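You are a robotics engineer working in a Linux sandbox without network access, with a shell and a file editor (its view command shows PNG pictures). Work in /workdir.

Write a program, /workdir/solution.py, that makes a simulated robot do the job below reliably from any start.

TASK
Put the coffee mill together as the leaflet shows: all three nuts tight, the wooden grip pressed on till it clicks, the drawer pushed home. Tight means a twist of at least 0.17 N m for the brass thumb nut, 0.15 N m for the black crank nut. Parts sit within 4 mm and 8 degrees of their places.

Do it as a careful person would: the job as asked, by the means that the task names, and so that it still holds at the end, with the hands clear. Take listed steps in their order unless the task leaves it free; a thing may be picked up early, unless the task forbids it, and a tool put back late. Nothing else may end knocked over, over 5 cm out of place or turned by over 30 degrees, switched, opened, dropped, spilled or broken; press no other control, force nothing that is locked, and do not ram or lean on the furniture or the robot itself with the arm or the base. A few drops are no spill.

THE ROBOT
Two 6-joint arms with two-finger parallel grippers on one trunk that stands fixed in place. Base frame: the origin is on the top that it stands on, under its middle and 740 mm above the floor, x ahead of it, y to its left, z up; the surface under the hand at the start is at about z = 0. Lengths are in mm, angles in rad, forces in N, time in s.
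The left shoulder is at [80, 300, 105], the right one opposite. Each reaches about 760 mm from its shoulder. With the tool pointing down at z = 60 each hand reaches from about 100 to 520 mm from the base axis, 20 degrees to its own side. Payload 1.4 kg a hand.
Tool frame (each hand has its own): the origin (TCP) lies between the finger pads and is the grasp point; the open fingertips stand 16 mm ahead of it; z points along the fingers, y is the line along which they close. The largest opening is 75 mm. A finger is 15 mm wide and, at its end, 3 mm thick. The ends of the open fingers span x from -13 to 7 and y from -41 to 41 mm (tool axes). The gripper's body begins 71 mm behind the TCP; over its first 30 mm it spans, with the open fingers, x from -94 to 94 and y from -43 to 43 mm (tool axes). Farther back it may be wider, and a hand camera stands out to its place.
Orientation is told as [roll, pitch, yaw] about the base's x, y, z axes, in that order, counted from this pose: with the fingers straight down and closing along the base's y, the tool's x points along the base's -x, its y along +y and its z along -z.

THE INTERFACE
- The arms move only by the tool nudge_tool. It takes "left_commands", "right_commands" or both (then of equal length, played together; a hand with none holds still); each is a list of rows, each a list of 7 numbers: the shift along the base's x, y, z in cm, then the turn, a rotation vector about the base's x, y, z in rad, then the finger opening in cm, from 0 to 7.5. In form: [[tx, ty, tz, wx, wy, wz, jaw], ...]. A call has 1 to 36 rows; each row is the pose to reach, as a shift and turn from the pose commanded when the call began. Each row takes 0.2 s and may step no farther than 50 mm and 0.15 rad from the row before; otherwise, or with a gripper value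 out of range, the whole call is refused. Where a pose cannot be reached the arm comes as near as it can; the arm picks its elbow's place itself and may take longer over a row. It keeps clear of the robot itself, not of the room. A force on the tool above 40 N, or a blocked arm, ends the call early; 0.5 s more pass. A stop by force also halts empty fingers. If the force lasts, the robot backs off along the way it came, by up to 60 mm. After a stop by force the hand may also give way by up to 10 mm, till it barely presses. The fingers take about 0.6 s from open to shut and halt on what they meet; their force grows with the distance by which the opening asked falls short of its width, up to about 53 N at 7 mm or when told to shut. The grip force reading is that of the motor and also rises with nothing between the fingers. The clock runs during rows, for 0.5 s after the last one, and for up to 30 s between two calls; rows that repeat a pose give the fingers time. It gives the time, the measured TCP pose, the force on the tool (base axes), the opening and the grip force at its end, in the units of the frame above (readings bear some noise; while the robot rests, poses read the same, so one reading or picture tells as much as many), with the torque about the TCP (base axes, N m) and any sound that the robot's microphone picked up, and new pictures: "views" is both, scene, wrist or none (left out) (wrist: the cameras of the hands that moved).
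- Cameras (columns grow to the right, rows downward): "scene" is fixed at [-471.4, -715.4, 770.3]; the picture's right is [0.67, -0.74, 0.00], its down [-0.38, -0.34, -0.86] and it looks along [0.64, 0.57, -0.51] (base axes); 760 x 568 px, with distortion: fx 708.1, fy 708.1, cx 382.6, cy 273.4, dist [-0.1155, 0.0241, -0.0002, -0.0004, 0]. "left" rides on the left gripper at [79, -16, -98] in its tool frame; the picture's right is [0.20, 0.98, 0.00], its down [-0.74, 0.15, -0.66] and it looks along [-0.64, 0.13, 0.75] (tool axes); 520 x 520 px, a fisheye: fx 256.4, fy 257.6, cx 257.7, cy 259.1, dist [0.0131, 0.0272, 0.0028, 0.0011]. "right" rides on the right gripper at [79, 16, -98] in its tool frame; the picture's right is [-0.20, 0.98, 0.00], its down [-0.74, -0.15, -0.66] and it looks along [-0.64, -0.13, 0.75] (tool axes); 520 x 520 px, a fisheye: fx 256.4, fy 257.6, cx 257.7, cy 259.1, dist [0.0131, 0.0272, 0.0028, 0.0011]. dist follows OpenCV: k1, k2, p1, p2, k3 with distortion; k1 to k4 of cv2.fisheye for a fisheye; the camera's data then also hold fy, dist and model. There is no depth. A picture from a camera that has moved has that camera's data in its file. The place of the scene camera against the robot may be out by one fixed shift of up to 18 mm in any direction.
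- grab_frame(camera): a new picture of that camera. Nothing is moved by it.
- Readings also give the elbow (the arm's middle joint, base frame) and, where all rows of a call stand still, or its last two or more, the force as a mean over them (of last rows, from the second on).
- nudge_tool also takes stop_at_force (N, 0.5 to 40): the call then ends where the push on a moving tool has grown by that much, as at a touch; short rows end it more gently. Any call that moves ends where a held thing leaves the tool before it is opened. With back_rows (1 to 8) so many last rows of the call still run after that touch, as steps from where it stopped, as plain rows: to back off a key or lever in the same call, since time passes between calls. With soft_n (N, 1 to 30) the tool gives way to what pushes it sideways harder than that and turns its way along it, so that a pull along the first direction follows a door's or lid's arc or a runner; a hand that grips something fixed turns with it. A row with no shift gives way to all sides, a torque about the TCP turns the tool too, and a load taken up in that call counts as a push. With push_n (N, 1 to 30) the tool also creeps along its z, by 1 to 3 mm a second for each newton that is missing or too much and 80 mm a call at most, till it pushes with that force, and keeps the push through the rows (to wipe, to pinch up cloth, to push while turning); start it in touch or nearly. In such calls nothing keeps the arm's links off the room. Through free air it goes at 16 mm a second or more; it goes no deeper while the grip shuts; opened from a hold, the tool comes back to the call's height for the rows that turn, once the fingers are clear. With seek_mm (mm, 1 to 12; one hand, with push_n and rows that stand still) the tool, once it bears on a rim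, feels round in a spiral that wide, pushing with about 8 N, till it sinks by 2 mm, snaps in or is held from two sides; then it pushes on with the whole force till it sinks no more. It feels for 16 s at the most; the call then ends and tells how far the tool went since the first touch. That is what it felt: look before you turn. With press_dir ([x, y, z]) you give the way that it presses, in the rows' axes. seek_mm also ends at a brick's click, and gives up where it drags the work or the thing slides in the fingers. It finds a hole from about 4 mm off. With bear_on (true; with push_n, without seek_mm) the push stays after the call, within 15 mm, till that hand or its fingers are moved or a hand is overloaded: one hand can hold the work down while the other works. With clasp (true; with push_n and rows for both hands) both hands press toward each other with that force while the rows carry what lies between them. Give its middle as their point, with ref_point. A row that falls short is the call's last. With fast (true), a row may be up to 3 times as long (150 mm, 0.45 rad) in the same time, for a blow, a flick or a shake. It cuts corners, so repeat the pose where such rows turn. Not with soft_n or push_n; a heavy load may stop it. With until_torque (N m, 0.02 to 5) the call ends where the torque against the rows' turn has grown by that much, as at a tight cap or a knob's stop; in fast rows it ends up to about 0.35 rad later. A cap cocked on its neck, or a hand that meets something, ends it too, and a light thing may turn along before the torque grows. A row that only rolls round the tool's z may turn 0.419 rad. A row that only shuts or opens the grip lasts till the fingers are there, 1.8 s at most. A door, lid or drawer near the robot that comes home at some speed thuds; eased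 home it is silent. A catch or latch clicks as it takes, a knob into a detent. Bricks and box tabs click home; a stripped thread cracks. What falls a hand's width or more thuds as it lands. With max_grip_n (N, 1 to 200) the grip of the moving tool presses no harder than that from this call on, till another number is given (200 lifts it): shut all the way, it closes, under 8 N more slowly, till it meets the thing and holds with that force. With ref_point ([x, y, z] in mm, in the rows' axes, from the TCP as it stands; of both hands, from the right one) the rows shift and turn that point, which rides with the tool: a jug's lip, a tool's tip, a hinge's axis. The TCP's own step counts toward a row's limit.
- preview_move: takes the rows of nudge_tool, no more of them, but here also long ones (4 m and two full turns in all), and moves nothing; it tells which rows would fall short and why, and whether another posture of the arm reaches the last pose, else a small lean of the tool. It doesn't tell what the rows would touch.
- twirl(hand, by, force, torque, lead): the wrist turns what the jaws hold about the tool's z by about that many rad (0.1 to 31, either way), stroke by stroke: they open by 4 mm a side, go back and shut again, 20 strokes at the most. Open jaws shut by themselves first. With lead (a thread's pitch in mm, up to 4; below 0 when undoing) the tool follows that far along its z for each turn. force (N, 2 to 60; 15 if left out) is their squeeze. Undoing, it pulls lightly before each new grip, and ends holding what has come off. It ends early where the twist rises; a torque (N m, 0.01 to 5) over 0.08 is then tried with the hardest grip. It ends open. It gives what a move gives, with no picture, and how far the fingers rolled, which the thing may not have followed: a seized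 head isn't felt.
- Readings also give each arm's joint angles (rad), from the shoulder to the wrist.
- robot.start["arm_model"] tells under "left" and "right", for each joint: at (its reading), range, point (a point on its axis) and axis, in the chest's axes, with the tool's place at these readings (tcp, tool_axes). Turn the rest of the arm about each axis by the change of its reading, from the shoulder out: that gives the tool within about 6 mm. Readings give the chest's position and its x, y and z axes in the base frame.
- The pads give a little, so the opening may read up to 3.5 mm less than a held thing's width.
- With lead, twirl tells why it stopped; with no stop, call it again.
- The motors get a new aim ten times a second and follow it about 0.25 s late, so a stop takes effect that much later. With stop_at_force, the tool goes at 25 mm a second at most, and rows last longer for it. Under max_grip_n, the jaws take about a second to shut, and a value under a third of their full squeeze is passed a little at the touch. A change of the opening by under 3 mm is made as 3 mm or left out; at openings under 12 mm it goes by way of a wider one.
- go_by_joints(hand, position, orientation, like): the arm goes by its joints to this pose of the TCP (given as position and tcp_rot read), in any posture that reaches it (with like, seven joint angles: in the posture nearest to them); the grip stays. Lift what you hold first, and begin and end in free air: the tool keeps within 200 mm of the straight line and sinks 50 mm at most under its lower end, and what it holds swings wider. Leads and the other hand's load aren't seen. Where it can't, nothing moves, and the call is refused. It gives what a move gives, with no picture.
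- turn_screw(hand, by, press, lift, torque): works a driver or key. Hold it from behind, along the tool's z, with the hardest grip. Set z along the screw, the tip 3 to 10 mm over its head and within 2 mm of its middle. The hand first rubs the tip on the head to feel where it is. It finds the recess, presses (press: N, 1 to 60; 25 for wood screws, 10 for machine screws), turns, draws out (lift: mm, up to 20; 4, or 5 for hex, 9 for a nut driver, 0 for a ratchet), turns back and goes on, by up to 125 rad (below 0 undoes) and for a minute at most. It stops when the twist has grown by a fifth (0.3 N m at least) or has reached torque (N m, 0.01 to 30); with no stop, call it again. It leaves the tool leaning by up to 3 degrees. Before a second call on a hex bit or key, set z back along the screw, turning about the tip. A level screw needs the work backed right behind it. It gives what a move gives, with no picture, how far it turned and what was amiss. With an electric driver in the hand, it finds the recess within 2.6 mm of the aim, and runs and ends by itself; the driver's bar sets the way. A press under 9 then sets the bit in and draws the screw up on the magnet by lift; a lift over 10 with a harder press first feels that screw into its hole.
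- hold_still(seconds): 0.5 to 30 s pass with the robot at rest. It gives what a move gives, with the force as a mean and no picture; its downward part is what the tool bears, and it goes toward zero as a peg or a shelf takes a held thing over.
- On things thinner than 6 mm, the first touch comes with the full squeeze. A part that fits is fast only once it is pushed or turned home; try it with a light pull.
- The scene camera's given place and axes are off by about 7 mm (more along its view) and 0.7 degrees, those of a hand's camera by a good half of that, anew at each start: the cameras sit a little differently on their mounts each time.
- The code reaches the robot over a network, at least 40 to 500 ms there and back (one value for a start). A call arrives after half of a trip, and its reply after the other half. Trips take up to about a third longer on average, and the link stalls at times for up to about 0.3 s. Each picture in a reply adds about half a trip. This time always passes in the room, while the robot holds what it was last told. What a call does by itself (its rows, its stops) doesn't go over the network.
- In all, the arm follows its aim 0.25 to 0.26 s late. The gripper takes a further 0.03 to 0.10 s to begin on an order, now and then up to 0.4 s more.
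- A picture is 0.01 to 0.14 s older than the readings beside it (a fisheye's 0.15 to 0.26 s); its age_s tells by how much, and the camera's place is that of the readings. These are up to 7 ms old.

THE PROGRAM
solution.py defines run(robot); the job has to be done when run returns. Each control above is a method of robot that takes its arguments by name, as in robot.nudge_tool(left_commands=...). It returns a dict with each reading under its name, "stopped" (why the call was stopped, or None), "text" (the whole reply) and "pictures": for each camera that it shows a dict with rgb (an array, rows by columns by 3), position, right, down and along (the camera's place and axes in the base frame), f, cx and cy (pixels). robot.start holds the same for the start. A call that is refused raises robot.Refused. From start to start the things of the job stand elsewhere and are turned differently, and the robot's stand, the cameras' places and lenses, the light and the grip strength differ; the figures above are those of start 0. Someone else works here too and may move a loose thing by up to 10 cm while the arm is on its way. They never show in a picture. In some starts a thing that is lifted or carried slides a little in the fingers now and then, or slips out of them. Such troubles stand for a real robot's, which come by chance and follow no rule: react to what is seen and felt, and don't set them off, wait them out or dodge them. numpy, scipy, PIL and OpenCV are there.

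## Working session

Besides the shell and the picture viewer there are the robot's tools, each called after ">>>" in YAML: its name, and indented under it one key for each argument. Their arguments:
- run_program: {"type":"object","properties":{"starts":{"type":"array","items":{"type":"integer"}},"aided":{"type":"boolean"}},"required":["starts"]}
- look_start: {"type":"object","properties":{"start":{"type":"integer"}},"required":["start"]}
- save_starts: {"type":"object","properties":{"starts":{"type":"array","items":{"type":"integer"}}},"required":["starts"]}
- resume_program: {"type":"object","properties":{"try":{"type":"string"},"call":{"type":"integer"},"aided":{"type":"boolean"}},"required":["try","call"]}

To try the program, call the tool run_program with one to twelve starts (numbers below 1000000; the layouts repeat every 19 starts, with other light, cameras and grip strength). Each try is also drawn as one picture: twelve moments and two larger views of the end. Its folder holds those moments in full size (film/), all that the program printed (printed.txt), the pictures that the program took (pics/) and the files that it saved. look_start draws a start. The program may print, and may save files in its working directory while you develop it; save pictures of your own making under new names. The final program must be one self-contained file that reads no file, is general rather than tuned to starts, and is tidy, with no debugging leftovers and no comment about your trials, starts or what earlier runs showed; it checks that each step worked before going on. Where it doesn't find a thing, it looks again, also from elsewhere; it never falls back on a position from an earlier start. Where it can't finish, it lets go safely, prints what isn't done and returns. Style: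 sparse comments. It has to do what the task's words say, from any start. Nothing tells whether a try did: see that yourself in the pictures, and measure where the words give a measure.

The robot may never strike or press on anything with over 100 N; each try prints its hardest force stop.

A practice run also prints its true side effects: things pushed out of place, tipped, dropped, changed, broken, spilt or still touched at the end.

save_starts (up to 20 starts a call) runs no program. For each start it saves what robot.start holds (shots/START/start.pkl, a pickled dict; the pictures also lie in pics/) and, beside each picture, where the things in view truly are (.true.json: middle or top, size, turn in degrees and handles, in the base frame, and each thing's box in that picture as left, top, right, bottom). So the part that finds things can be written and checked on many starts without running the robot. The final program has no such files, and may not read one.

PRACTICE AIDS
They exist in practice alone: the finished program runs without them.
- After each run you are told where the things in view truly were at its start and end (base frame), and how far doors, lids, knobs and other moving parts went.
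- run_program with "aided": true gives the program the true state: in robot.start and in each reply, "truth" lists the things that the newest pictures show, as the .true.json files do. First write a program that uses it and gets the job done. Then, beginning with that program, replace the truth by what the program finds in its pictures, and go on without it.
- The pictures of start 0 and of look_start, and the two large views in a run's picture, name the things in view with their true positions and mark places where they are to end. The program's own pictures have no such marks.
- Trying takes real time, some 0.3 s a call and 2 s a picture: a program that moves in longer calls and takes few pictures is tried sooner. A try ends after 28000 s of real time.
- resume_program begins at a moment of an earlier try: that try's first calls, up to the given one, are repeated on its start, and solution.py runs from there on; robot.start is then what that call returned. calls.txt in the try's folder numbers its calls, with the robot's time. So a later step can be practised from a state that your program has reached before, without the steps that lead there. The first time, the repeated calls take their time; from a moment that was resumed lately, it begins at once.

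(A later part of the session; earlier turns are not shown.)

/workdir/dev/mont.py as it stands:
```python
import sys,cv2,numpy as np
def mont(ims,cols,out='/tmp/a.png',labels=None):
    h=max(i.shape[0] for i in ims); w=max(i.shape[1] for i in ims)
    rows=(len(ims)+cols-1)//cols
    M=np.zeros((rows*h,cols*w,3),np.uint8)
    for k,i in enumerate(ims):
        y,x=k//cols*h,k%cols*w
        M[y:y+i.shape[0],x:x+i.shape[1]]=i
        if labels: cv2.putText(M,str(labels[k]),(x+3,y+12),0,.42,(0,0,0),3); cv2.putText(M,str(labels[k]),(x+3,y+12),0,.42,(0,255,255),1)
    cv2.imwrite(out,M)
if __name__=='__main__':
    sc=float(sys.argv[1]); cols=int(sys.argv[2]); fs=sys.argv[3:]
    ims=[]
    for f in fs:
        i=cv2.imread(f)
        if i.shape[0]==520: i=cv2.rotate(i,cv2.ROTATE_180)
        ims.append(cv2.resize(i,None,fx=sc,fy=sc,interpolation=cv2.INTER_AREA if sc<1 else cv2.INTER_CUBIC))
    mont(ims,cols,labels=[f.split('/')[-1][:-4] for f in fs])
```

```bash
cd /workdir/dev; sed -n 290,375p job.py; cat find.py
```

```text
        helper.set_jaw(44)
        helper.line(backed(helper.tool, 45))

    def turn_crank(self, heading):
        """Takes the crank by its end and turns it, in as many goes as it takes."""
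        world = self.world
        for _ in range(6):
            crank, centre = world.things['crank'], self.seat('crank')[:3, 3]
            angle = wrap(heading - heading_of(crank))
            #D note('turn crank', np.degrees(angle))
            if abs(angle) < 0.05:
                return
            name = 'grip' if 'grip' in world.fitted else 'crank'
            point, width = ((CRANK_ARM, 0, 35), 28.8) if name == 'grip' else ((CRANK_ARM, 0, 20), 7.9)
            obstacles = Obstacles(self.scene('crank', 'grip'))

            def cost(option):
                arm, T = option
                place = place_cost(arm, T, opened(width), obstacles, 40 * UP)
                return place and place + 12 * (abs(angle) - span(arm, T, centre, width, obstacles, angle))

            poses = [backed(crank @ pose(hand_frame(yaw, tilt), point), 11) for yaw in np.arange(18) * np.pi / 9 for tilt in (0.3, 0.55, 0.8, 1.05)]
            _, best = cheapest([(arm, T) for arm in self.arms for T in poses], cost)
            if best is None:
                break
            arm, T = best
            hold, turn = inv(crank) @ T, np.sign(angle) * span(arm, T, centre, width, obstacles, angle)
            self.use(arm).jaw = width + 20
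            self.go_to_mill(arm, shifted(T, 40 * UP))
            arm.line(world.things['crank'] @ hold, 5)
            arm.set_jaw(0, 12)
            start = arm.tool
            arm.swing(self.seat('crank')[:3, 3], turn, step=0.07, stop_at_force=20)
            world.turn_crank(heading_of(arm.tool @ inv(start)))
            arm.set_jaw(width + 14)
            arm.line(shifted(arm.tool, 40 * UP), 7, look=True)
            self.observe(arm, False)
        raise Trouble('the crank could not be turned')

    def point_crank(self):
        self.find_crank()
        self.turn_crank(heading_of(self.world.things['body']))

    def press_on_grip(self):
        """Drops the grip onto the crank's pin, takes it from above and presses till it clicks."""
        world = self.world
        self.find_crank()
        if 'grip' not in world.fitted:
            arm, aim = self.bring('grip')
            self.insert(arm, aim, *SEATS['grip'][1:])
            self.let_go(arm, 2)
            #D checkpoint(self, 'gripon')
        seat, obstacles = self.seat('grip'), Obstacles(self.scene('grip'))

        def cost(option):
            arm, grasp, T = option
            place = place_cost(arm, T, opened(grasp.width), obstacles, 45 * UP)
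            return place and place + 10 * np.sum(give(arm.side, arm.solve(T), -100 * UP) ** 2)

        _, best = cheapest([(arm, grasp, T) for arm in self.arms for grasp in grasps('grip', range(5, 45, 5), (4,))
                            for T in spun('grip', seat, grasp.pose)], cost)
        if best is None:
            self.point_crank()
            raise Trouble('no hand can press the grip')
        arm, grasp, T = best
        self.use(arm).jaw = opened(grasp.width)
        self.go_to_mill(arm, shifted(T, 45 * UP))
        arm.line(shifted(self.seat('grip') @ inv(seat) @ T, 3 * UP), 5)
        arm.sounds.clear()
        arm.set_jaw(0, 60)
        start = arm.q
        for force in (6, 11, 15, 18, 22, 26, 30):
            arm.follow([start] * 3, push=-force * UP)
            #D note('press', force, change(arm.real(start), arm.tool), arm.get('contact_force'), arm.sounds[-1], arm.gap)
            if any('snap' in sound or 'click' in sound for sound in arm.sounds):
                arm.release(7)
                return self.leave(arm, 'grip', seat)
        raise Trouble('the grip did not click')

    def start_drawer(self):
        """Rests the drawer's back on the ledge of the opening, and slides it half way in."""
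        _, (gate,), short = SEATS['drawer']
        arm, aim = self.bring('drawer')

        def at(out, aside, up):
            return shifted(aim(out), self.axes('drawer') @ vec(aside, up, 0))
# Colour against the table's as (light, red, blue): the mean, then the lower triangle of its spread.
MATERIALS = dict(
    table=(-0.06, 0.00, 0.00, 0.25, 0.000, 0.030, 0.003, 0.010, 0.020),
    board=(0.27, 0.325, -0.08, 0.19, -0.014, 0.020, 0.024, -0.014, 0.025),
    beech=(-0.27, 0.44, -0.22, 0.30, -0.037, 0.036, 0.058, -0.058, 0.056),
    maple=(0.09, 0.41, -0.23, 0.20, -0.014, 0.020, 0.035, -0.020, 0.028),
    walnut=(-0.50, 0.53, -0.11, 0.27, -0.021, 0.040, 0.062, -0.047, 0.041),
    copper=(-0.85, 0.82, -0.58, 0.46, -0.153, 0.093, 0.141, -0.059, 0.139),
    brass=(-0.13, 0.43, -0.74, 0.36, -0.075, 0.041, 0.230, -0.115, 0.114),
    black=(-0.80, 0.22, 0.15, 0.28, -0.005, 0.028, 0.012, -0.017, 0.032),
    steel=(-0.30, 0.26, 0.04, 0.33, -0.028, 0.045, 0.061, -0.070, 0.039),
    white=(0.36, 0.22, 0.12, 0.29, -0.011, 0.024, 0.020, -0.015, 0.024))

# Materials, the tilts at which it can rest, and its symmetry about z (degrees).
LOOKS = dict(
    body=(['walnut'], [0], 90), leaflet=(['white'], [0], 360), dish=(['black', 'white'], [0], 0),
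    hopper=(['copper'], [0], 180), drawer=(['beech', 'maple', 'walnut'], [0], 360), cover=(['black'], [0, 180], 0),
    spindle=(['steel', 'black', 'white'], [0], 0), ring=(['steel', 'black', 'white'], [0, 180, 22], 0), crank=(['steel', 'white'], [0], 360),
    nut=(['brass'], [0, 180, 90, 54], 0), washer=(['brass'], [0], 0), cap=(['black'], [0, 180, 96, 60], 0),
    bush=(['white'], [0, 180, 90, 63], 0), grip=(['maple'], [0, 78, 54], 0))

Found = namedtuple('Found', 'pose merit edge colour')


def material_map(view, names):
    if view.materials is None:
        c = view.colour[:368].transpose(2, 0, 1)
        odds = []
        for light, red, blue, a, b, d, e, f, g in MATERIALS.values():
            u = (c[2] - light) / a
            v = (c[0] - red - b * u) / d
            w = (c[1] - blue - e * u - f * v) / g
            odds.append(np.float32(1 / (a * d * g)) / (1 + (u * u + v * v + w * w) / 5) ** 4)
        view.materials = dict(zip(MATERIALS, (odds / (sum(odds) + 0.5)).astype(np.float16)))
    return sum(view.materials[name].astype(np.float32) for name in names)


def share(views, names, P):
    """How much of these materials the views see at the points; what the mill hides is left out."""
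    total, weight = np.zeros((2, *P.shape[:-1]))
    for view in views:
        L = apply(inv(view.C), P)
        uv, far = view.lens.project(L), np.linalg.norm(L, axis=-1)
        w = view.sees(uv, far) * (200 / far) ** 3
        total += w * sample(material_map(view, names), uv)
        weight += w if 'walnut' in names else w * (1 - 0.8 * sample(material_map(view, ['walnut']), uv))
    return total / (weight + 0.02)


@lru_cache(None)
def probes(name):
    """Points within the thing, and points just beside it."""
    shape = SHAPES[name]
    gap = 3 + shape.radius / 20
    P = np.random.default_rng(1).uniform(shape.low - 2 * gap, np.minimum(shape.high, [300, 300, 110]) + 2 * gap, (60000, 3))
    off = Obstacles(BULK[name]).distances(P).min(0)
    within = shape.inside(P) & (P[:, 2] < 110)
    return P[within][:90], P[(off > gap) & (off < 2 * gap)][:130]


def rests(name):
    """The ways it can lie on a level top, its middle above the origin."""
    shape, (_, tilts, period) = SHAPES[name], LOOKS[name]
    for tilt in tilts:
        span = period if tilt in (0, 180) else 360
        for yaw in np.arange(0, max(span, 1), np.clip(420 / shape.radius, 4, 24)):
            R = rz(np.radians(yaw)) @ ry(np.radians(tilt))
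            yield (tilt, yaw // 90), pose(R, [*-(R @ shape.middle)[:2], -(shape.corners @ R[2]).min()])


def best_views(views, point, count):
    near = [(np.linalg.norm(point - v.C[:3, 3]), k) for k, v in enumerate(views)]
    return [views[k] for far, k in sorted(near) if views[k].sees(views[k].pixels(point), far - 10)
            and not any(shape.hides(apply(inv(views[k].C @ U), [point]), inv(U)[:3, 3])[0] for shape, U in views[k].screens)][:count]


def refine(name, T, views, prior, reaches=(5, 3, 2)):
    shape = SHAPES[name]
    about, inward = apply(T, shape.middle), [inv(view.C) for view in views]
    f = fit([(view, shape) for view in views], lambda x: [Ci @ moved(T, x, about) for Ci in inward], prior, reaches=reaches)
    T = moved(T, f.x, about)
    within, beside = (apply(T, P) for P in probes(name))
    colour = share(views, LOOKS[name][0], within).mean() - 0.5 * share(views, LOOKS[name][0], beside).mean()
    edge = (f.score * f.seen).sum() / (f.seen.sum() + 10)
    odd = np.sum((f.x / prior)[2:5] ** 2)
    return Found(T, (edge - 0.2) * np.sqrt(f.seen.sum()) * np.sqrt(max(colour, 0.01)) * np.exp(-odd / 60), edge, colour)


def columns(low, high, step):
    return np.stack(np.meshgrid(np.arange(low[0], high[0], step), np.arange(low[1], high[1], step), [0.0], indexing='ij'), -1)[:, :, 0]


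def hot_spots(name, views, world, low, high, count):
    """Places where the thing's colour fills its footprint but not the surroundings."""
    radius, (within, beside) = SHAPES[name].radius, probes(name)
    cell = max(radius / 14, 4)
    grid = columns(low, high, cell)
    grid[..., 2] = world.support(grid) + within[:, 2].mean()
    colour, heat = share(views, LOOKS[name][0], grid).astype(np.float32), 0
    bins = (np.arange(-int(radius / cell) - 4, int(radius / cell) + 6) - 0.5) * cell
    for _, T in rests(name):
        inner, outer = (np.histogram2d(*apply(T, P)[:, :2].T, bins)[0] for P in (within, beside))
        outer *= inner == 0
        kernel = cv2.GaussianBlur(inner / inner.sum() - outer / outer.sum(), (3, 3), 0.5)
        heat = np.maximum(heat, cv2.filter2D(colour, -1, kernel, borderType=cv2.BORDER_REPLICATE))
    heat *= world.taken(name).distances(grid.reshape(-1, 3)).min(0).reshape(heat.shape) > within[:, :2].std(0).min()
    spots, least = [], 0.2 * heat.max()
    while len(spots) < count and heat.max() > least:
        spots.append(grid.reshape(-1, 3)[heat.argmax()])
        heat[np.linalg.norm((grid - spots[-1])[..., :2], axis=2) < 0.8 * radius] = 0
    return spots


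def guesses_at(name, views, world, centre):
    """Resting poses near a spot, rated by colour: the best of each tilt and heading."""
    shape, (within, beside) = SHAPES[name], probes(name)
    cell = float(np.clip(shape.radius / 14, 2.5, 10))
    play = int(shape.radius * 0.3 / cell + 3)
    half, rise = play + int((1.1 * shape.radius + 7) / cell + 1), max(cell, 4)
    floor = columns(centre - half * cell, centre + (half + 0.5) * cell, cell)
    heights = np.arange(0, min(shape.high[2], 110) + 30, rise)
    volume = share(views, LOOKS[name][0], floor[:, :, None] + heights[:, None] * UP)
    at = np.argwhere(np.ones((2 * play + 1,) * 2)) + half - play
    ground, best = world.support(floor[at[:, 0], at[:, 1]]), {}
    for group, T in rests(name):
        score = 0
        for P, sign in ((apply(T, within), 1), (apply(T, beside), -0.8)):
            P = P[P[:, 2] > 0]
            i = np.clip(at[:, None] + np.rint(P[:, :2] / cell).astype(int), 0, 2 * half)
            k = np.minimum(np.rint((ground[:, None] + P[:, 2]) / rise).astype(int), len(heights) - 1)
            score = score + sign * volume[i[..., 0], i[..., 1], k].mean(1)
        k = score.argmax()
        if score[k] > best.get(group, (-1,))[0]:
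            best[group] = score[k], shifted(T, floor[tuple(at[k])] + ground[k] * UP)
    return sorted(best.values(), key=lambda guess: -guess[0] - 0.25 * (abs(guess[1][2, 2]) > 0.99))


def search(name, views, world, low, high, hints=(), spots=10):
    """The poses between two corners on the table at which the thing may lie, best first."""
    shape, found = SHAPES[name], []

    def tried(T, near):
        close = np.linalg.norm(near[0].C[:3, 3] - T[:3, 3]) < 14 * shape.radius
        reaches = (13, 9, 6, 4, 2) if close and shape.radius > 20 else (9, 6, 4, 2) if close else (6, 4, 2)
        f = refine(name, T, near[:5], world.leeway(name, T), reaches)
        if np.mean(world.taken(name).distances(apply(f.pose, probes(name)[0])).min(0) < -1) > 0.15:
            return 0
        found.append(f)
        return f.edge

    for T in hints:
        near = best_views(views, apply(T, shape.middle), 5)
        if near:
            tried(T, near)
    for centre in hot_spots(name, views, world, low, high, spots):
        near = best_views(views, centre, 8)
        guesses = guesses_at(name, near, world, centre) if near else []
        best = 0
        for k, (score, T) in enumerate(guesses[:16]):
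            if score > 0.1 and (k < 4 or best > 0.25):
                best = max(best, tried(T, near))
        if best > 0.5:
            break
    best = max(found, key=lambda f: f.merit, default=None)
    if best and best.edge < 0.55 and world.leeway(name, best.pose)[3] > 0.1:
        centre = apply(best.pose, shape.middle)
        for way in np.arange(6) * np.pi / 3:
            tried(moved(best.pose, np.r_[UP, 0.12 * rz(way)[:, 0]], centre), best_views(views, centre, 5))
    return sorted(found, key=lambda f: -f.merit)


def find_leaflet(views, world):
    """It stands beyond the boards, where the table's colour gives way to its white."""
    mid, cell = (world.boards[0][:3, 3] + world.boards[1][:3, 3]) / 2, 6.0
    grid = columns(mid + [60, -420, 0], mid + [420, 420, 0], cell)
    votes = (0.5 - share(views, ['table', 'board'], grid)).astype(np.float32)
    around, best = columns([-40 * cell] * 2, [40.5 * cell] * 2, cell), []
    for yaw in np.arange(-2.3, -0.8, 0.04):
        x, y, _ = np.moveaxis(around @ rz(yaw), -1, 0)
        under, about = (np.abs(x) < 210) & (np.abs(y - 20) < 20), (np.abs(x) < 240) & (np.abs(y) < 40)
        score = cv2.filter2D(votes, -1, (2.0 * under - about).astype(np.float32) / about.sum(), borderType=cv2.BORDER_CONSTANT)
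        best.append((score.max(), *grid.reshape(-1, 3)[score.argmax(), :2], yaw))
    score, *place = max(best)
    T = flat(*place) @ pose(p=(0, 96.5, 0))
    return refine('leaflet', T, best_views(views, apply(T, (0, -96, 20)), 10), vec(8, 8, 0.5, 0.003, 0.003, 0.04), (8, 5, 3))


def face_studs(T, views):
    """Of the mill's two ways to stand square, the one whose studs the views show."""
    def rating(U):
        f = fit([(view, SHAPES['body']) for view in views], lambda x: [inv(view.C) @ moved(U, x) for view in views],
                [1, 1, 0.5, 0.003, 0.003, 0.01], reaches=(3, 2))
        return (f.score - 0.3) @ f.seen

    return max((T, T @ pose(rz(np.pi / 2))), key=rating)


def facing(T, eye):
    return unit(apply(inv(T), eye) - [0, -57, 22])[1] * -1


def shows_opening(T, view):
    """Whether the mill's side at -y has the drawer's opening; None if the view cannot tell."""
    middle, sides = ([(x, -57.2, z) for x in xs for z in (15, 19, 23)] for xs in ((-14, -7, 0, 7, 14), (-48, -40, 40, 48)))
    uv = [view.pixels(apply(T, P)) for P in (middle, sides)]
    if facing(T, view.C[:3, 3]) < 0.3 or not all(view.sees(a).all() for a in uv):
        return None
    inner, outer = (np.median(sample(view.colour, a)[:, 0]) for a in uv)
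    #D note('opening', inner, outer)
    return None if outer < 0.3 or 0.06 < outer - inner < 0.13 else bool(outer - inner > 0.1)
```

```bash
cd /workdir/dev; cat t25.py t22.py dry m5.py off.py st lg
```

```text
from off import *
ims=[]
for s,side in [(a.split(':')[0],a.split(':')[1]) for a in sys.argv[1:]]:
    st=pickle.load(open(f'../shots/{s}/start.pkl','rb')); pic=st['pictures']['scene']; v=View(pic)
    arm=Arm(None,side,dict(st)); q=arm.q; p=skeleton(side,q)[0]
    balls=np.vstack([arm.link_balls(q),carry(forward(side,q),arm.palm)])
    c=v.pixels(p[4]); k=5; S=640
    A=np.array([[k,0,S/2-k*c[0]],[0,k,S/2-k*c[1]]])
    im=cv2.warpAffine((255*(np.asarray(pic['rgb'])[...,::-1]/255)**0.6).astype(np.uint8),A,(S,S),flags=cv2.INTER_CUBIC)
    for j,b in enumerate(balls):
        u=v.pixels(b[:3])@A[:,:2].T+A[:,2]; r=b[3]*v.lens.f[0]/np.linalg.norm(b[:3]-v.C[:3,3])*k
        cv2.circle(im,tuple(u.astype(int)),int(r),(0,255,255) if j<len(arm.link_balls(q)) else (255,255,0),1)
    ims.append(im); print(s,v.C[:3,3])
cv2.imwrite('/tmp/a.png',np.vstack([np.hstack(ims[:2]),np.hstack(ims[2:4])]))
"""dry run of planning: for each layout and part, plans fetch (with simulated shifts)"""
from t14 import *
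class Done(Exception): pass
def dry(job,name):
    log=[]
    def locate(n): return job.world.things[n]
    def pick(n,plan): job.last=plan; return plan.arm
    def put_down(arm,T,spot):
        p=job.last; part=T@inv(p.grasp.pose); t=np.degrees(tilt_of(part)); rest=min(LOOKS[kind(name)][1][:3],key=lambda r:abs(r-t))
        if not LOOKS[kind(name)][2]: part=pose(tidy(name,part)[:3,:3]@ry(np.radians(rest-t)),part[:3,3])
        else: part=pose(rz(heading_of(part)),part[:3,3])
        job.world.things[name]=part; log.append('%s>%d(%d)@%s'%(arm.side[0],rest,t,spot[:2].astype(int)))
    def go(*a,**k): raise Done
    job.locate,job.pick,job.put_down,job.go_to_mill=locate,pick,put_down,go; job.find_crank=lambda:0
    t=time.time()
    try:
        {'crank':job.put_on_crank,'nut':lambda:job.start_nut(name),'cap':lambda:job.start_nut(name)}.get(kind(name),lambda:job.bring(name))()
    except Done: p=job.last; log.append('%s %.1f tilt %d/%d'%(p.arm.side[0],p.cost,np.degrees(np.arccos(-p.pick[2,2])),np.degrees(np.arccos(-p.place[2,2]))))
    except Trouble as e: log.append('FAIL '+str(e))
    return ' '.join(log)+' %.0fs'%(time.time()-t)
if __name__=='__main__':
  names=[a for a in sys.argv[1:] if not a.isdigit()] or ORDER
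  for L in map(int,filter(str.isdigit,sys.argv[1:])):
    for name in names:
        job=mill_world(L,ORDER[:ORDER.index(name)])
        if name=='drawer':
            job.push=lambda arm,T,out,far,*a:print('  mill pushed',arm.side,-out*far,np.degrees(np.arccos(-T[2,2]))) or 0; job.locate_mill=lambda *a:0; job.planner('drawer')(None) or job.make_room(); del job.push
        if name in job.world.things: print(L,name,dry(job,name),flush=True)
        if name=='drawer':
            job.use=lambda arm:arm
            try: job.push_drawer(50,1)
            except Trouble as e: print(L,'FAIL',e)
            except Done: pass
#!/bin/bash
(./py t22.py "$@" 0 2 4 6 8 10 12 14 16 18 > /tmp/a.txt 2>&1 & ./py t22.py "$@" 1 3 5 7 9 11 13 15 17 > /tmp/b.txt 2>&1; wait); cat /tmp/a.txt /tmp/b.txt | sort -s -n -k1,1 | awk '{k=$2; $2=""; a[k]=a[k] " |" $0} END{for(k in a) print k ":" a[k]}' | sed 's/ tilt//g; s/  */ /g; s/ [0-9]s / /g; s/|[0-9]* [lr] [0-5]\.[0-9] [0-4]\?[0-9]\/[0-4]\?[0-9] \([0-9]*s \)\?//g'
from off import *
import re
MILL={'23':(331,137),'24':(319,115),'26':(310,170),'28':(209,121),'30':(301,63),'31':(273,174),'33':(259,75)}
rows=[]
for run in sorted(glob.glob('../runs/039_*')):
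    s=run[-2:]
    if s not in MILL: continue
    txt=open(run+'/log.txt').read().replace('np.float64','').split('\n')
    pick=None
    for ln in txt:
        m=re.match(r'\[(\d+)\] +(\w+) ?(\S*)',ln)
        if not m: continue
        n=int(m[1])
        if m[2]=='gripped': pick=(n,m[3]); k=0
        if m[2]=='at' and pick and m[3]!='mill':
            k+=1
            if k>3: continue
            name=pick[1]
            tr=re.findall(r'\(\[(-?[\d.]+) (-?[\d.]+) (-?[\d.]+)\] \[(-?[\d.]+) (-?[\d.]+)\] (-?[\d.]+) (-?[\d.]+)',ln)
            if not tr or name in('crank',): continue
            def L(n): return pickle.load(open(run+'/o%04d_obs.pkl'%n,'rb'))
            try: p0=L(pick[0]); own=L(n-1); hel=L(n)
            except FileNotFoundError: continue
            if own[6] is None: continue
            g0=inv(p0[5][name])@p0[3]@inv(p0[4]); tool=own[3]@inv(own[4])
            ests=[tool@inv(g0),own[5][name],hel[5][name]]; mills=[own[5]['body']]*2+[hel[5]['body']]
            mid=[middle(name,T)-M[:3,3] for T,M in zip(ests,mills)]
            t=min((np.array(t,float) for t in tr),key=lambda t:np.linalg.norm(t[:2]-MILL[s]-mid[1][:2]))
            true=t[:3]-[*MILL[s],0]
            ray=unit(ests[1][:3,3]-own[3][:3,3]); y=tool[:3,1]; x=unit(np.cross(y,UP))
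            e=[(v-true)@np.c_[x,y,UP] for v in mid]
            rows.append((kind(name),k,np.array(e)))
            if k==1: print(s,n,name,*[v.round(1) for v in e],'tilt',[int(np.degrees(tilt_of(T))) for T in ests],t[6])
for k in (1,2,3): print(k,[np.sqrt((np.array([r[2][i] for r in rows if r[1]==k])**2).mean(0)).round(2) for i in range(3)])
import json,pickle,glob,sys,os,time
D=os.path.dirname(os.path.abspath(__file__))
MODULES=[m for m in open(D+'/modules.txt').read().split() if os.path.exists(f'{D}/{m}.py')]
for _m in MODULES: exec(compile(open(f"{D}/{_m}.py").read().replace("#D note(","note(" if os.environ.get("NOTE") else "#D note("),f'{D}/{_m}.py','exec'))
from mont import mont
np.set_printoptions(precision=2,suppress=True,linewidth=170)
cv2.setNumThreads(1)
LOGS={int(f.split('start')[1].split('/')[0])%19:f for f in glob.glob(D+'/../runs/00[789]_start*/log.pkl')}
KIND={'coffee mill body':'body','ring burr':'ring','burr spindle':'spindle','copper hopper':'hopper','spindle bush':'bush','hopper cover':'cover','mill crank':'crank','brass washer':'washer','grounds drawer':'drawer','brass thumb nut':'nut','black crank nut':'cap','wooden crank grip':'grip','burr board':'burr board','crank board':'crank board','coffee mill leaflet':'leaflet','small ball dish':'dish'}
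class Fake:
    Refused=ValueError
    def __init__(s,start): s.start=start
def truths(replies):
    out={}
    for r in replies:
        for t in r.get('truth',[]):
            if t['name'] in KIND and not any(np.hypot(*(np.array(u['centre'])-t['centre'])[:2])<8 for u in out.get(KIND[t['name']],[])): out.setdefault(KIND[t['name']],[]).append(t)
    return out
def draw(view,objs,centre=None,half=None,size=520,gamma=1):
    C=view.C; Ts=[(s,inv(C)@T) for s,T in objs]
    if centre is None: c=vec(view.rgb.shape[1]/2,view.rgb.shape[0]/2); hp=c[0]
    else:
        c=view.lens.project(apply(inv(C),centre)); hp=half*view.lens.f[0]/np.linalg.norm(centre-C[:3,3])
    k=size/2/hp*(-1 if view.lens.fisheye else 1)
    A=np.array([[k,0,size/2-k*c[0]],[0,k,size/2-k*c[1]]])
    im=cv2.warpAffine((255*np.clip(view.rgb[...,::-1]/255,0,1)**gamma).astype(np.uint8),A,(size,size),flags=cv2.INTER_CUBIC)
    w=2 if abs(k)>2.5 else 1
    for s,T in Ts:
        l=view.outline(s,T,Ts)
        for (u,v),kd in zip(l.uv@A[:,:2].T+A[:,2],l.kind):
            if 0<=u<size-1 and 0<=v<size-1: im[int(v):int(v)+w,int(u):int(u)+w]=(255,0,255) if kd==2 else (255,255,0)
    return im
def note(*a): print(*a)
def load_job(path):
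    n,own,arms,world,rd=pickle.load(open(path,'rb')); rd['pictures']={s:dict(right=(1,0,0),down=(0,1,0),along=(0,0,1),position=(0,0,0)) for s in('left','right')}
    job=Job(Fake(rd)); vars(job).update(own); job.world=World(world['boards']); vars(job.world).update(world)
    for a,d in zip(job.arms,arms): vars(a).update({k:v for k,v in d.items() if k!='palm'})
    return job
def load_view(job,run,pic,pk):
    """pic: pics/NNN_side (no ext), pk: oNNNN_tag.pkl"""
    d=json.load(open(f'{run}/pics/{pic}.json')); d['rgb']=cv2.imread(f'{run}/pics/{pic}.png')[...,::-1]
    side,q,gap,C,mount,things,held=pickle.load(open(f'{run}/{pk}','rb')); v=View(d,C); v.arm=job.arms[side=='left']; v.q,v.gap=q,gap
    v.mask_hand(mount,gap); v.balance(v.arm.table); v.things=things
    return v
#!/bin/bash
# st RUNPREFIX: per step: calls/held-ups
for d in /workdir/runs/$1*/; do [ -f $d/log.txt ] && awk -v d=$(basename $d) '/=====/{n=substr($1,2)+0; if(name!="")s=s" "name":"n-n0 (h?"h"h:"") (t?"T"t:""); name=$4=="first"?"nut1":$4=="second"?"nut2":$4=="finding"?"sv":$5=="nut"?"cap":$4; n0=n;h=0;t=0} /HELD UP/{h++} /TROUBLE/{t++} /^\[/{m=substr($1,2)+0} END{print substr(d,10) s" "name":"m-n0 (h?"h"h:"") (t?"T"t:"")}' $d/log.txt; done
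#!/bin/bash
# lg RUN [width] [from] [to]: log without obs lines (OBS=1 keeps them)
cat /workdir/runs/$1*/log.txt | sed 's/np.float64//g; s/  */ /g; s/\.00//g; s/stopped in row \([0-9]*\) (\(left\|right\) hand)/stop\1/' | awk -v a=${3:-0} -v b=${4:-99999} '/^\[[0-9]+\]/{n=substr($1,2)+0} n>=a&&n<=b' | { [ -n "$OBS" ] && cat || grep -v -E "\] obs |slipped"; } | grep -v "turn [1-9].*None" | cut -c1-${2:-200}
```

```bash
cd /workdir/dev; ./st 039; ./lg 039_start24 170 | sed -n '/===== 6/,$p' | head -70
```

```text
19 sv:0
20 sv:0
23 sv:22 ring:19 spindle:54h1 hopper:49 nut1:101T1 nut2:100 bush:38 cover:39 crank:53T6
24 sv:22 ring:25 spindle:42h1 hopper:55h2 nut1:117T1 nut2:119 bush:674h48T6
25 sv:0
26 sv:22 ring:67h5 spindle:24h1T6
27 sv:0
28 sv:23 ring:27T1 spindle:52h2 hopper:41 nut1:88 nut2:9T6
30 sv:22 ring:25 spindle:144T4 hopper:34 nut1:99 nut2:139T1 bush:84h4 cover:26 crank:55T6
31 sv:22 ring:41T1 spindle:30 hopper:50h1 nut1:102 nut2:105 bush:44h1 cover:29 crank:453T6
33 sv:22 ring:23 spindle:77h5 hopper:36 nut1:104h1 nut2:43T6
34 sv:0
[380] ===== 6 bush
[380] ---- checkpoint step6
[381] locate bush [(0.62 3.30 0) (0.61 3.10 2) (0.43 1.80 45) (0.35 1.30 61)]
[381] plan bush right 5.37 40.33 40 [ 5.92 0. 23.39]
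[387] gripped bush 22.40 23.90 [ 0.85 -0.47 1.29][ 0.2 -0. -0.2]
[387] in hand [ 1.97 -0.12 -0.44][0.2 1.2 0.3] -0.21
[390] at mill 0.54
[391] watch left [-75.92 156.06 3.93] [-0.11 0. -0.99]
[393] at [ 0.8 1.87 54.41] 1.25 [0.50 -0.80 0.80] [([322 117 190] [181 199] -110 2)]
[395] at [ 0. 0.85 48.9 ] 1.21 [2.70 3.20 1.60] [([321 115 184] [175 193] -110 3)]
[397] at [-1.52 -0.26 49.22] 0.54 [4.50 2.60 1.90] [([319 115 184] [175 193] -110 2)]
[399] at [-1.03 0.14 49.55] 1.12 [3.40 1.90 1.50] [([319 115 184] [175 193] -110 2)]
[401] at [ 1.85 0.33 50.67] 1 [0 -0.50 -0.20] [([322 115 186] [176 195] -111 3)]
[403] at [ 2.07 -1.25 42.86] 1.26 [4.80 3.50 1.70] [([322 115 177] [168 187] -111 3)]
[405] at [ 0.55 0.08 29.75] 0.43 [4.50 2.90 1.90] [([321 116 164] [155 173] -110 2)]
[407] at [-0.6 1.56 21.96] 2.89 [5.10 3.50 1.60] [([320 116 157] [148 166] -110 2)]
[409] at [-0.98 0.97 19.58] 2.33 [-5.10 -4.20 -2.30] [([319 115 155] [145 164] -110 4)]
[411] at [-1.45 1.09 16.21] 0.97 [-4.40 -3.20 -0.80] [([319 116 152] [142 163] -110 6)]
[413] at [-2.19 2.57 14.32] 1.41 [1.40 1.40 2.80] [([318 117 151] [140 161] -110 6)]
[415] at [-2.1 2.99 13.49] 2.05 [-3.50 -1.40 1.40] [([318 117 150] [139 160] -110 7)]
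[417] at [-2.72 3.98 13.53] 0.53 [-4 -1.40 0.90] [([317 118 149] [139 160] -110 8)]
[419] at [-3.14 4.35 9.18] 0.81 [0.60 1.10 5.70] [([317 118 145] [135 156] -110 8)]
[419] HELD UP
[422] at [ 1.11 -2.7 14.38] 3.44 [-4.10 -0.60 -2.50] [([321 113 149] [139 158] -110 3)]
[424] at [-0.36 -4.35 10.91] 2.05 [-2.20 -0.50 -1.70] [([319 111 145] [137 154] -110 1)]
[426] at [-1.46 -3.62 8.51] 1.26 [1.50 1.60 0.20] [([318 112 143] [134 152] -110 1)]
[428] at [ 0.48 -0.96 13.84] 1.70 [-3.60 -2.10 -1.50] [([320 115 148] [139 157] -110 1)]
[430] at [ 0.06 -0.59 8.55] 0.42 [3.90 2.40 0.10] [([320 115 143] [133 152] -110 3)]
[432] at [-0.66 0.7 7.98] 3.58 [4.40 2.80 0.70] [([319 115 143] [133 152] -110 3)]
[432] HELD UP
[435] at [ 1.09 -0.13 20.19] 2.28 [-3.20 -2.70 -0.90] [([321 114 155] [146 163] -110 0)]
[437] at [ 0.47 -0.23 6.48] 0.80 [3.40 2.90 1.50] [([320 115 141] [132 150] -110 1)]
[439] at [-0.09 -0.16 4.18] 0.36 [2.10 1 3.60] [([320 115 139] [130 148] -110 1)]
[439] HELD UP
[442] at [-2.63 -1.84 14.11] 1.52 [-1.10 -0.70 1] [([317 114 148] [139 157] -110 2)]
[444] at [-1.14 1.45 12.35] 1.10 [-0.50 -0.40 1.10] [([319 117 146] [137 155] -110 3)]
[446] at [ 1.41 0.47 12.27] 1.30 [1.30 1.20 1.60] [([321 116 146] [136 156] -110 4)]
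[448] at [ 0.91 -0.92 11.95] 0.91 [2.50 1.10 1] [([320 114 146] [135 156] -110 6)]
[450] at [-0.14 -0.28 11.51] 0.61 [4.50 0.30 4] [([319 115 145] [135 155] -110 5)]
[452] at [-0.29 1.64 10.31] 0.78 [4 -1 4.80] [([318 118 144] [135 154] -110 2)]
[452] HELD UP
[455] at [-1.62 0.25 12.74] 1.14 [-0.50 0.10 -2.60] [([318 115 147] [138 156] -109 1)]
[457] at [-0.89 -2.51 12.82] 1.22 [4.60 2.50 -0.10] [([319 113 147] [138 156] -109 2)]
[459] at [-1.1 -2.64 12.57] 1.76 [4 2.20 0.70] [([319 114 146] [137 156] -110 3)]
[461] at [ 0.27 -1.95 11.73] 1.05 [0.90 0 1.40] [([320 114 146] [136 156] -110 5)]
[463] at [ 1.54 -0.85 12.18] 1.92 [-0.10 -0.50 1.50] [([321 115 146] [136 156] -110 4)]
[465] at [ 0.25 1.29 11.22] 3.79 [1.80 -1.40 6] [([320 116 145] [135 155] -109 5)]
[465] HELD UP
[468] at [-0.84 1.97 17.73] 2.67 [-4.50 -2.90 -0.70] [([319 116 152] [144 161] -109 1)]
[470] at [ 0.98 1.15 14.51] 1.28 [-3.80 -2.20 -0.90] [([321 115 149] [140 158] -109 2)]
[472] at [-0.42 -0.06 4.33] 2.30 [3.40 0.80 3.40] [([319 115 139] [130 148] -109 2)]
[474] at [-0.37 0.36 4.58] 2.02 [3.70 -1.20 6.60] [([319 116 139] [130 148] -109 1)]
[474] HELD UP
[477] at [-3.77 -0.41 11.47] 1.89 [4.30 2.50 0.90] [([316 115 146] [137 154] -109 1)]
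[479] at [-1.06 -1.56 12.12] 1.36 [4.30 3.50 -0.10] [([318 114 146] [137 155] -109 1)]
[481] at [-0.95 -1.22 12.77] 1.50 [3.50 1.80 1.10] [([318 115 147] [137 156] -109 2)]
[483] at [-1.37 -1.98 10.51] 0.62 [3 1.90 0.10] [([318 114 145] [135 154] -109 4)]
[485] at [-1.05 -0.97 10.81] 0.41 [-2 -1.80 -2] [([319 114 145] [135 154] -109 4)]
[487] at [-0.69 0.65 10.09] 3.21 [2.30 -0.30 3.90] [([319 115 144] [135 154] -109 5)]
[487] HELD UP
[490] at [ 0.97 1.98 21.08] 3.14 [-4.10 -2.40 -1] [([321 115 156] [147 164] -109 1)]
[492] at [ 0.41 -0.55 14.82] 2.64 [-2.70 -3 -1.70] [([320 114 149] [140 158] -108 2)]
[494] at [-0.98 -1.11 10.1 ] 1.43 [3 2.40 0.60] [([319 115 144] [136 153] -109 0)]
[496] at [ 2.32 -1.26 9.88] 0.92 [3.90 4.50 0.40] [([322 115 144] [135 153] -109 1)]
[498] at [ 2.18 -1.39 10.16] 1.01 [5.30 3.10 0.30] [([321 114 144] [135 153] -109 2)]
[500] at [ 0.32 -0.77 6.85] 0.22 [3 1.20 1.50] [([320 115 141] [132 150] -109 3)]
[502] at [-0.5 0.15 4.36] 5.07 [4.60 0.50 5.30] [([320 115 139] [129 149] -109 4)]
[502] HELD UP
[505] at [-1.36 1.05 17.96] 1.65 [-4.10 -3 -2.10] [([319 115 153] [144 161] -109 1)]
[507] at [-0.66 1.23 14.9 ] 2.36 [-3.90 -2.60 -1.40] [([319 116 149] [140 158] -109 2)]
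```

```bash
cd /workdir/runs; cat 039*/trace.txt | grep -o "stopped in row.*\|None {'.*" | sed 's/[0-9.]\+/N/g; s/left/S/g; s/right/S/g' | cut -c1-260 | sort | uniq -c | sort -rn | head -24; grep -h "TROUBLE" 039*/log.txt | sed 's/^\[[0-9]*\] //; s/[0-9.]\+/N/g' | cut -c1-150 | sort | uniq -c | sort -rn
```

```text
     30 stopped in row N (S hand): the torque grew by the amount asked; the commanded pose is now the measured one {'stopped in row N (S hand)': 'the torque grew by the amount asked; the commanded pose is now the measured one'}
     17 None {'hardest press of base, trunk or arm so far': 'N N', 'stops so far': N}
     16 stopped in row N (S hand): the force on the tool changed by as much as was asked; the commanded pose now lies on the row's line, as far along as the tool got {'stopped in row N (S hand)': "the force on the tool changed by as much as was asked; the commanded po
      6 None {'the S forearm leant on something, up to N N': '', 'hardest press of base, trunk or arm so far': 'N N', 'stops so far': N}
      5 stopped in row N (S hand): the arm was blocked (forearm on something outside); the commanded pose is now the measured one {'the S forearm leant on something, up to N N': '', 'hardest press of base, trunk or arm so far': 'N N', 'stops so far': N, 'stopped in ro
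      4 None {'S hand out of reach, approached as far as the arm can': 'row N (row N: joint N at its end (N is at the shoulder); short by N mm and N rad)'}
      2 None {'S hand out of reach, approached as far as the arm can': 'row N (row N: the arm would meet the other arm; short by N mm and N rad)'}
      1 stopped in row N (S hand): the held thing S the tool; the commanded pose is now the measured one {'stopped in row N (S hand)': 'the held thing S the tool; the commanded pose is now the measured one'}
      1 stopped in row N (S hand): the arm was blocked; the commanded pose is now the measured one {'the S forearm leant on something, up to N N': '', 'hardest press of base, trunk or arm so far': 'N N', 'stops so far': N, 'stopped in row N (S hand)': 'the arm was blo
      1 None {'the S forearm leant on something, up to N N': ''}
     16 TROUBLE the left arm cannot reach there
      5 TROUBLE there is no place to put the thumb nut down
      5 TROUBLE the crank could not be stood up
      4 TROUBLE the spindle was not found
      4 TROUBLE the bush does not go down
      3 TROUBLE the right hand was stopped: stopped in row N (right hand): the arm was blocked (forearm on something outside); the commanded pose is now the m
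      3 TROUBLE the left hand was stopped: out of reach
      2 TROUBLE the right arm was stopped on its way: stopped in row N (right hand): the arm was blocked (forearm on something outside); the commanded pose is
      2 TROUBLE the right arm was stopped on its way: out of reach
      2 TROUBLE the bush is no longer where it was seen
      1 TROUBLE the ring burr slipped out of the fingers
      1 TROUBLE the right arm was stopped on its way: stopped in row N (right hand): the arm was blocked; the commanded pose is now the measured one
      1 TROUBLE the left arm was stopped on its way: out of reach
      1 TROUBLE the crank was missed
      1 TROUBLE the crank does not drop onto the spindle's square
```

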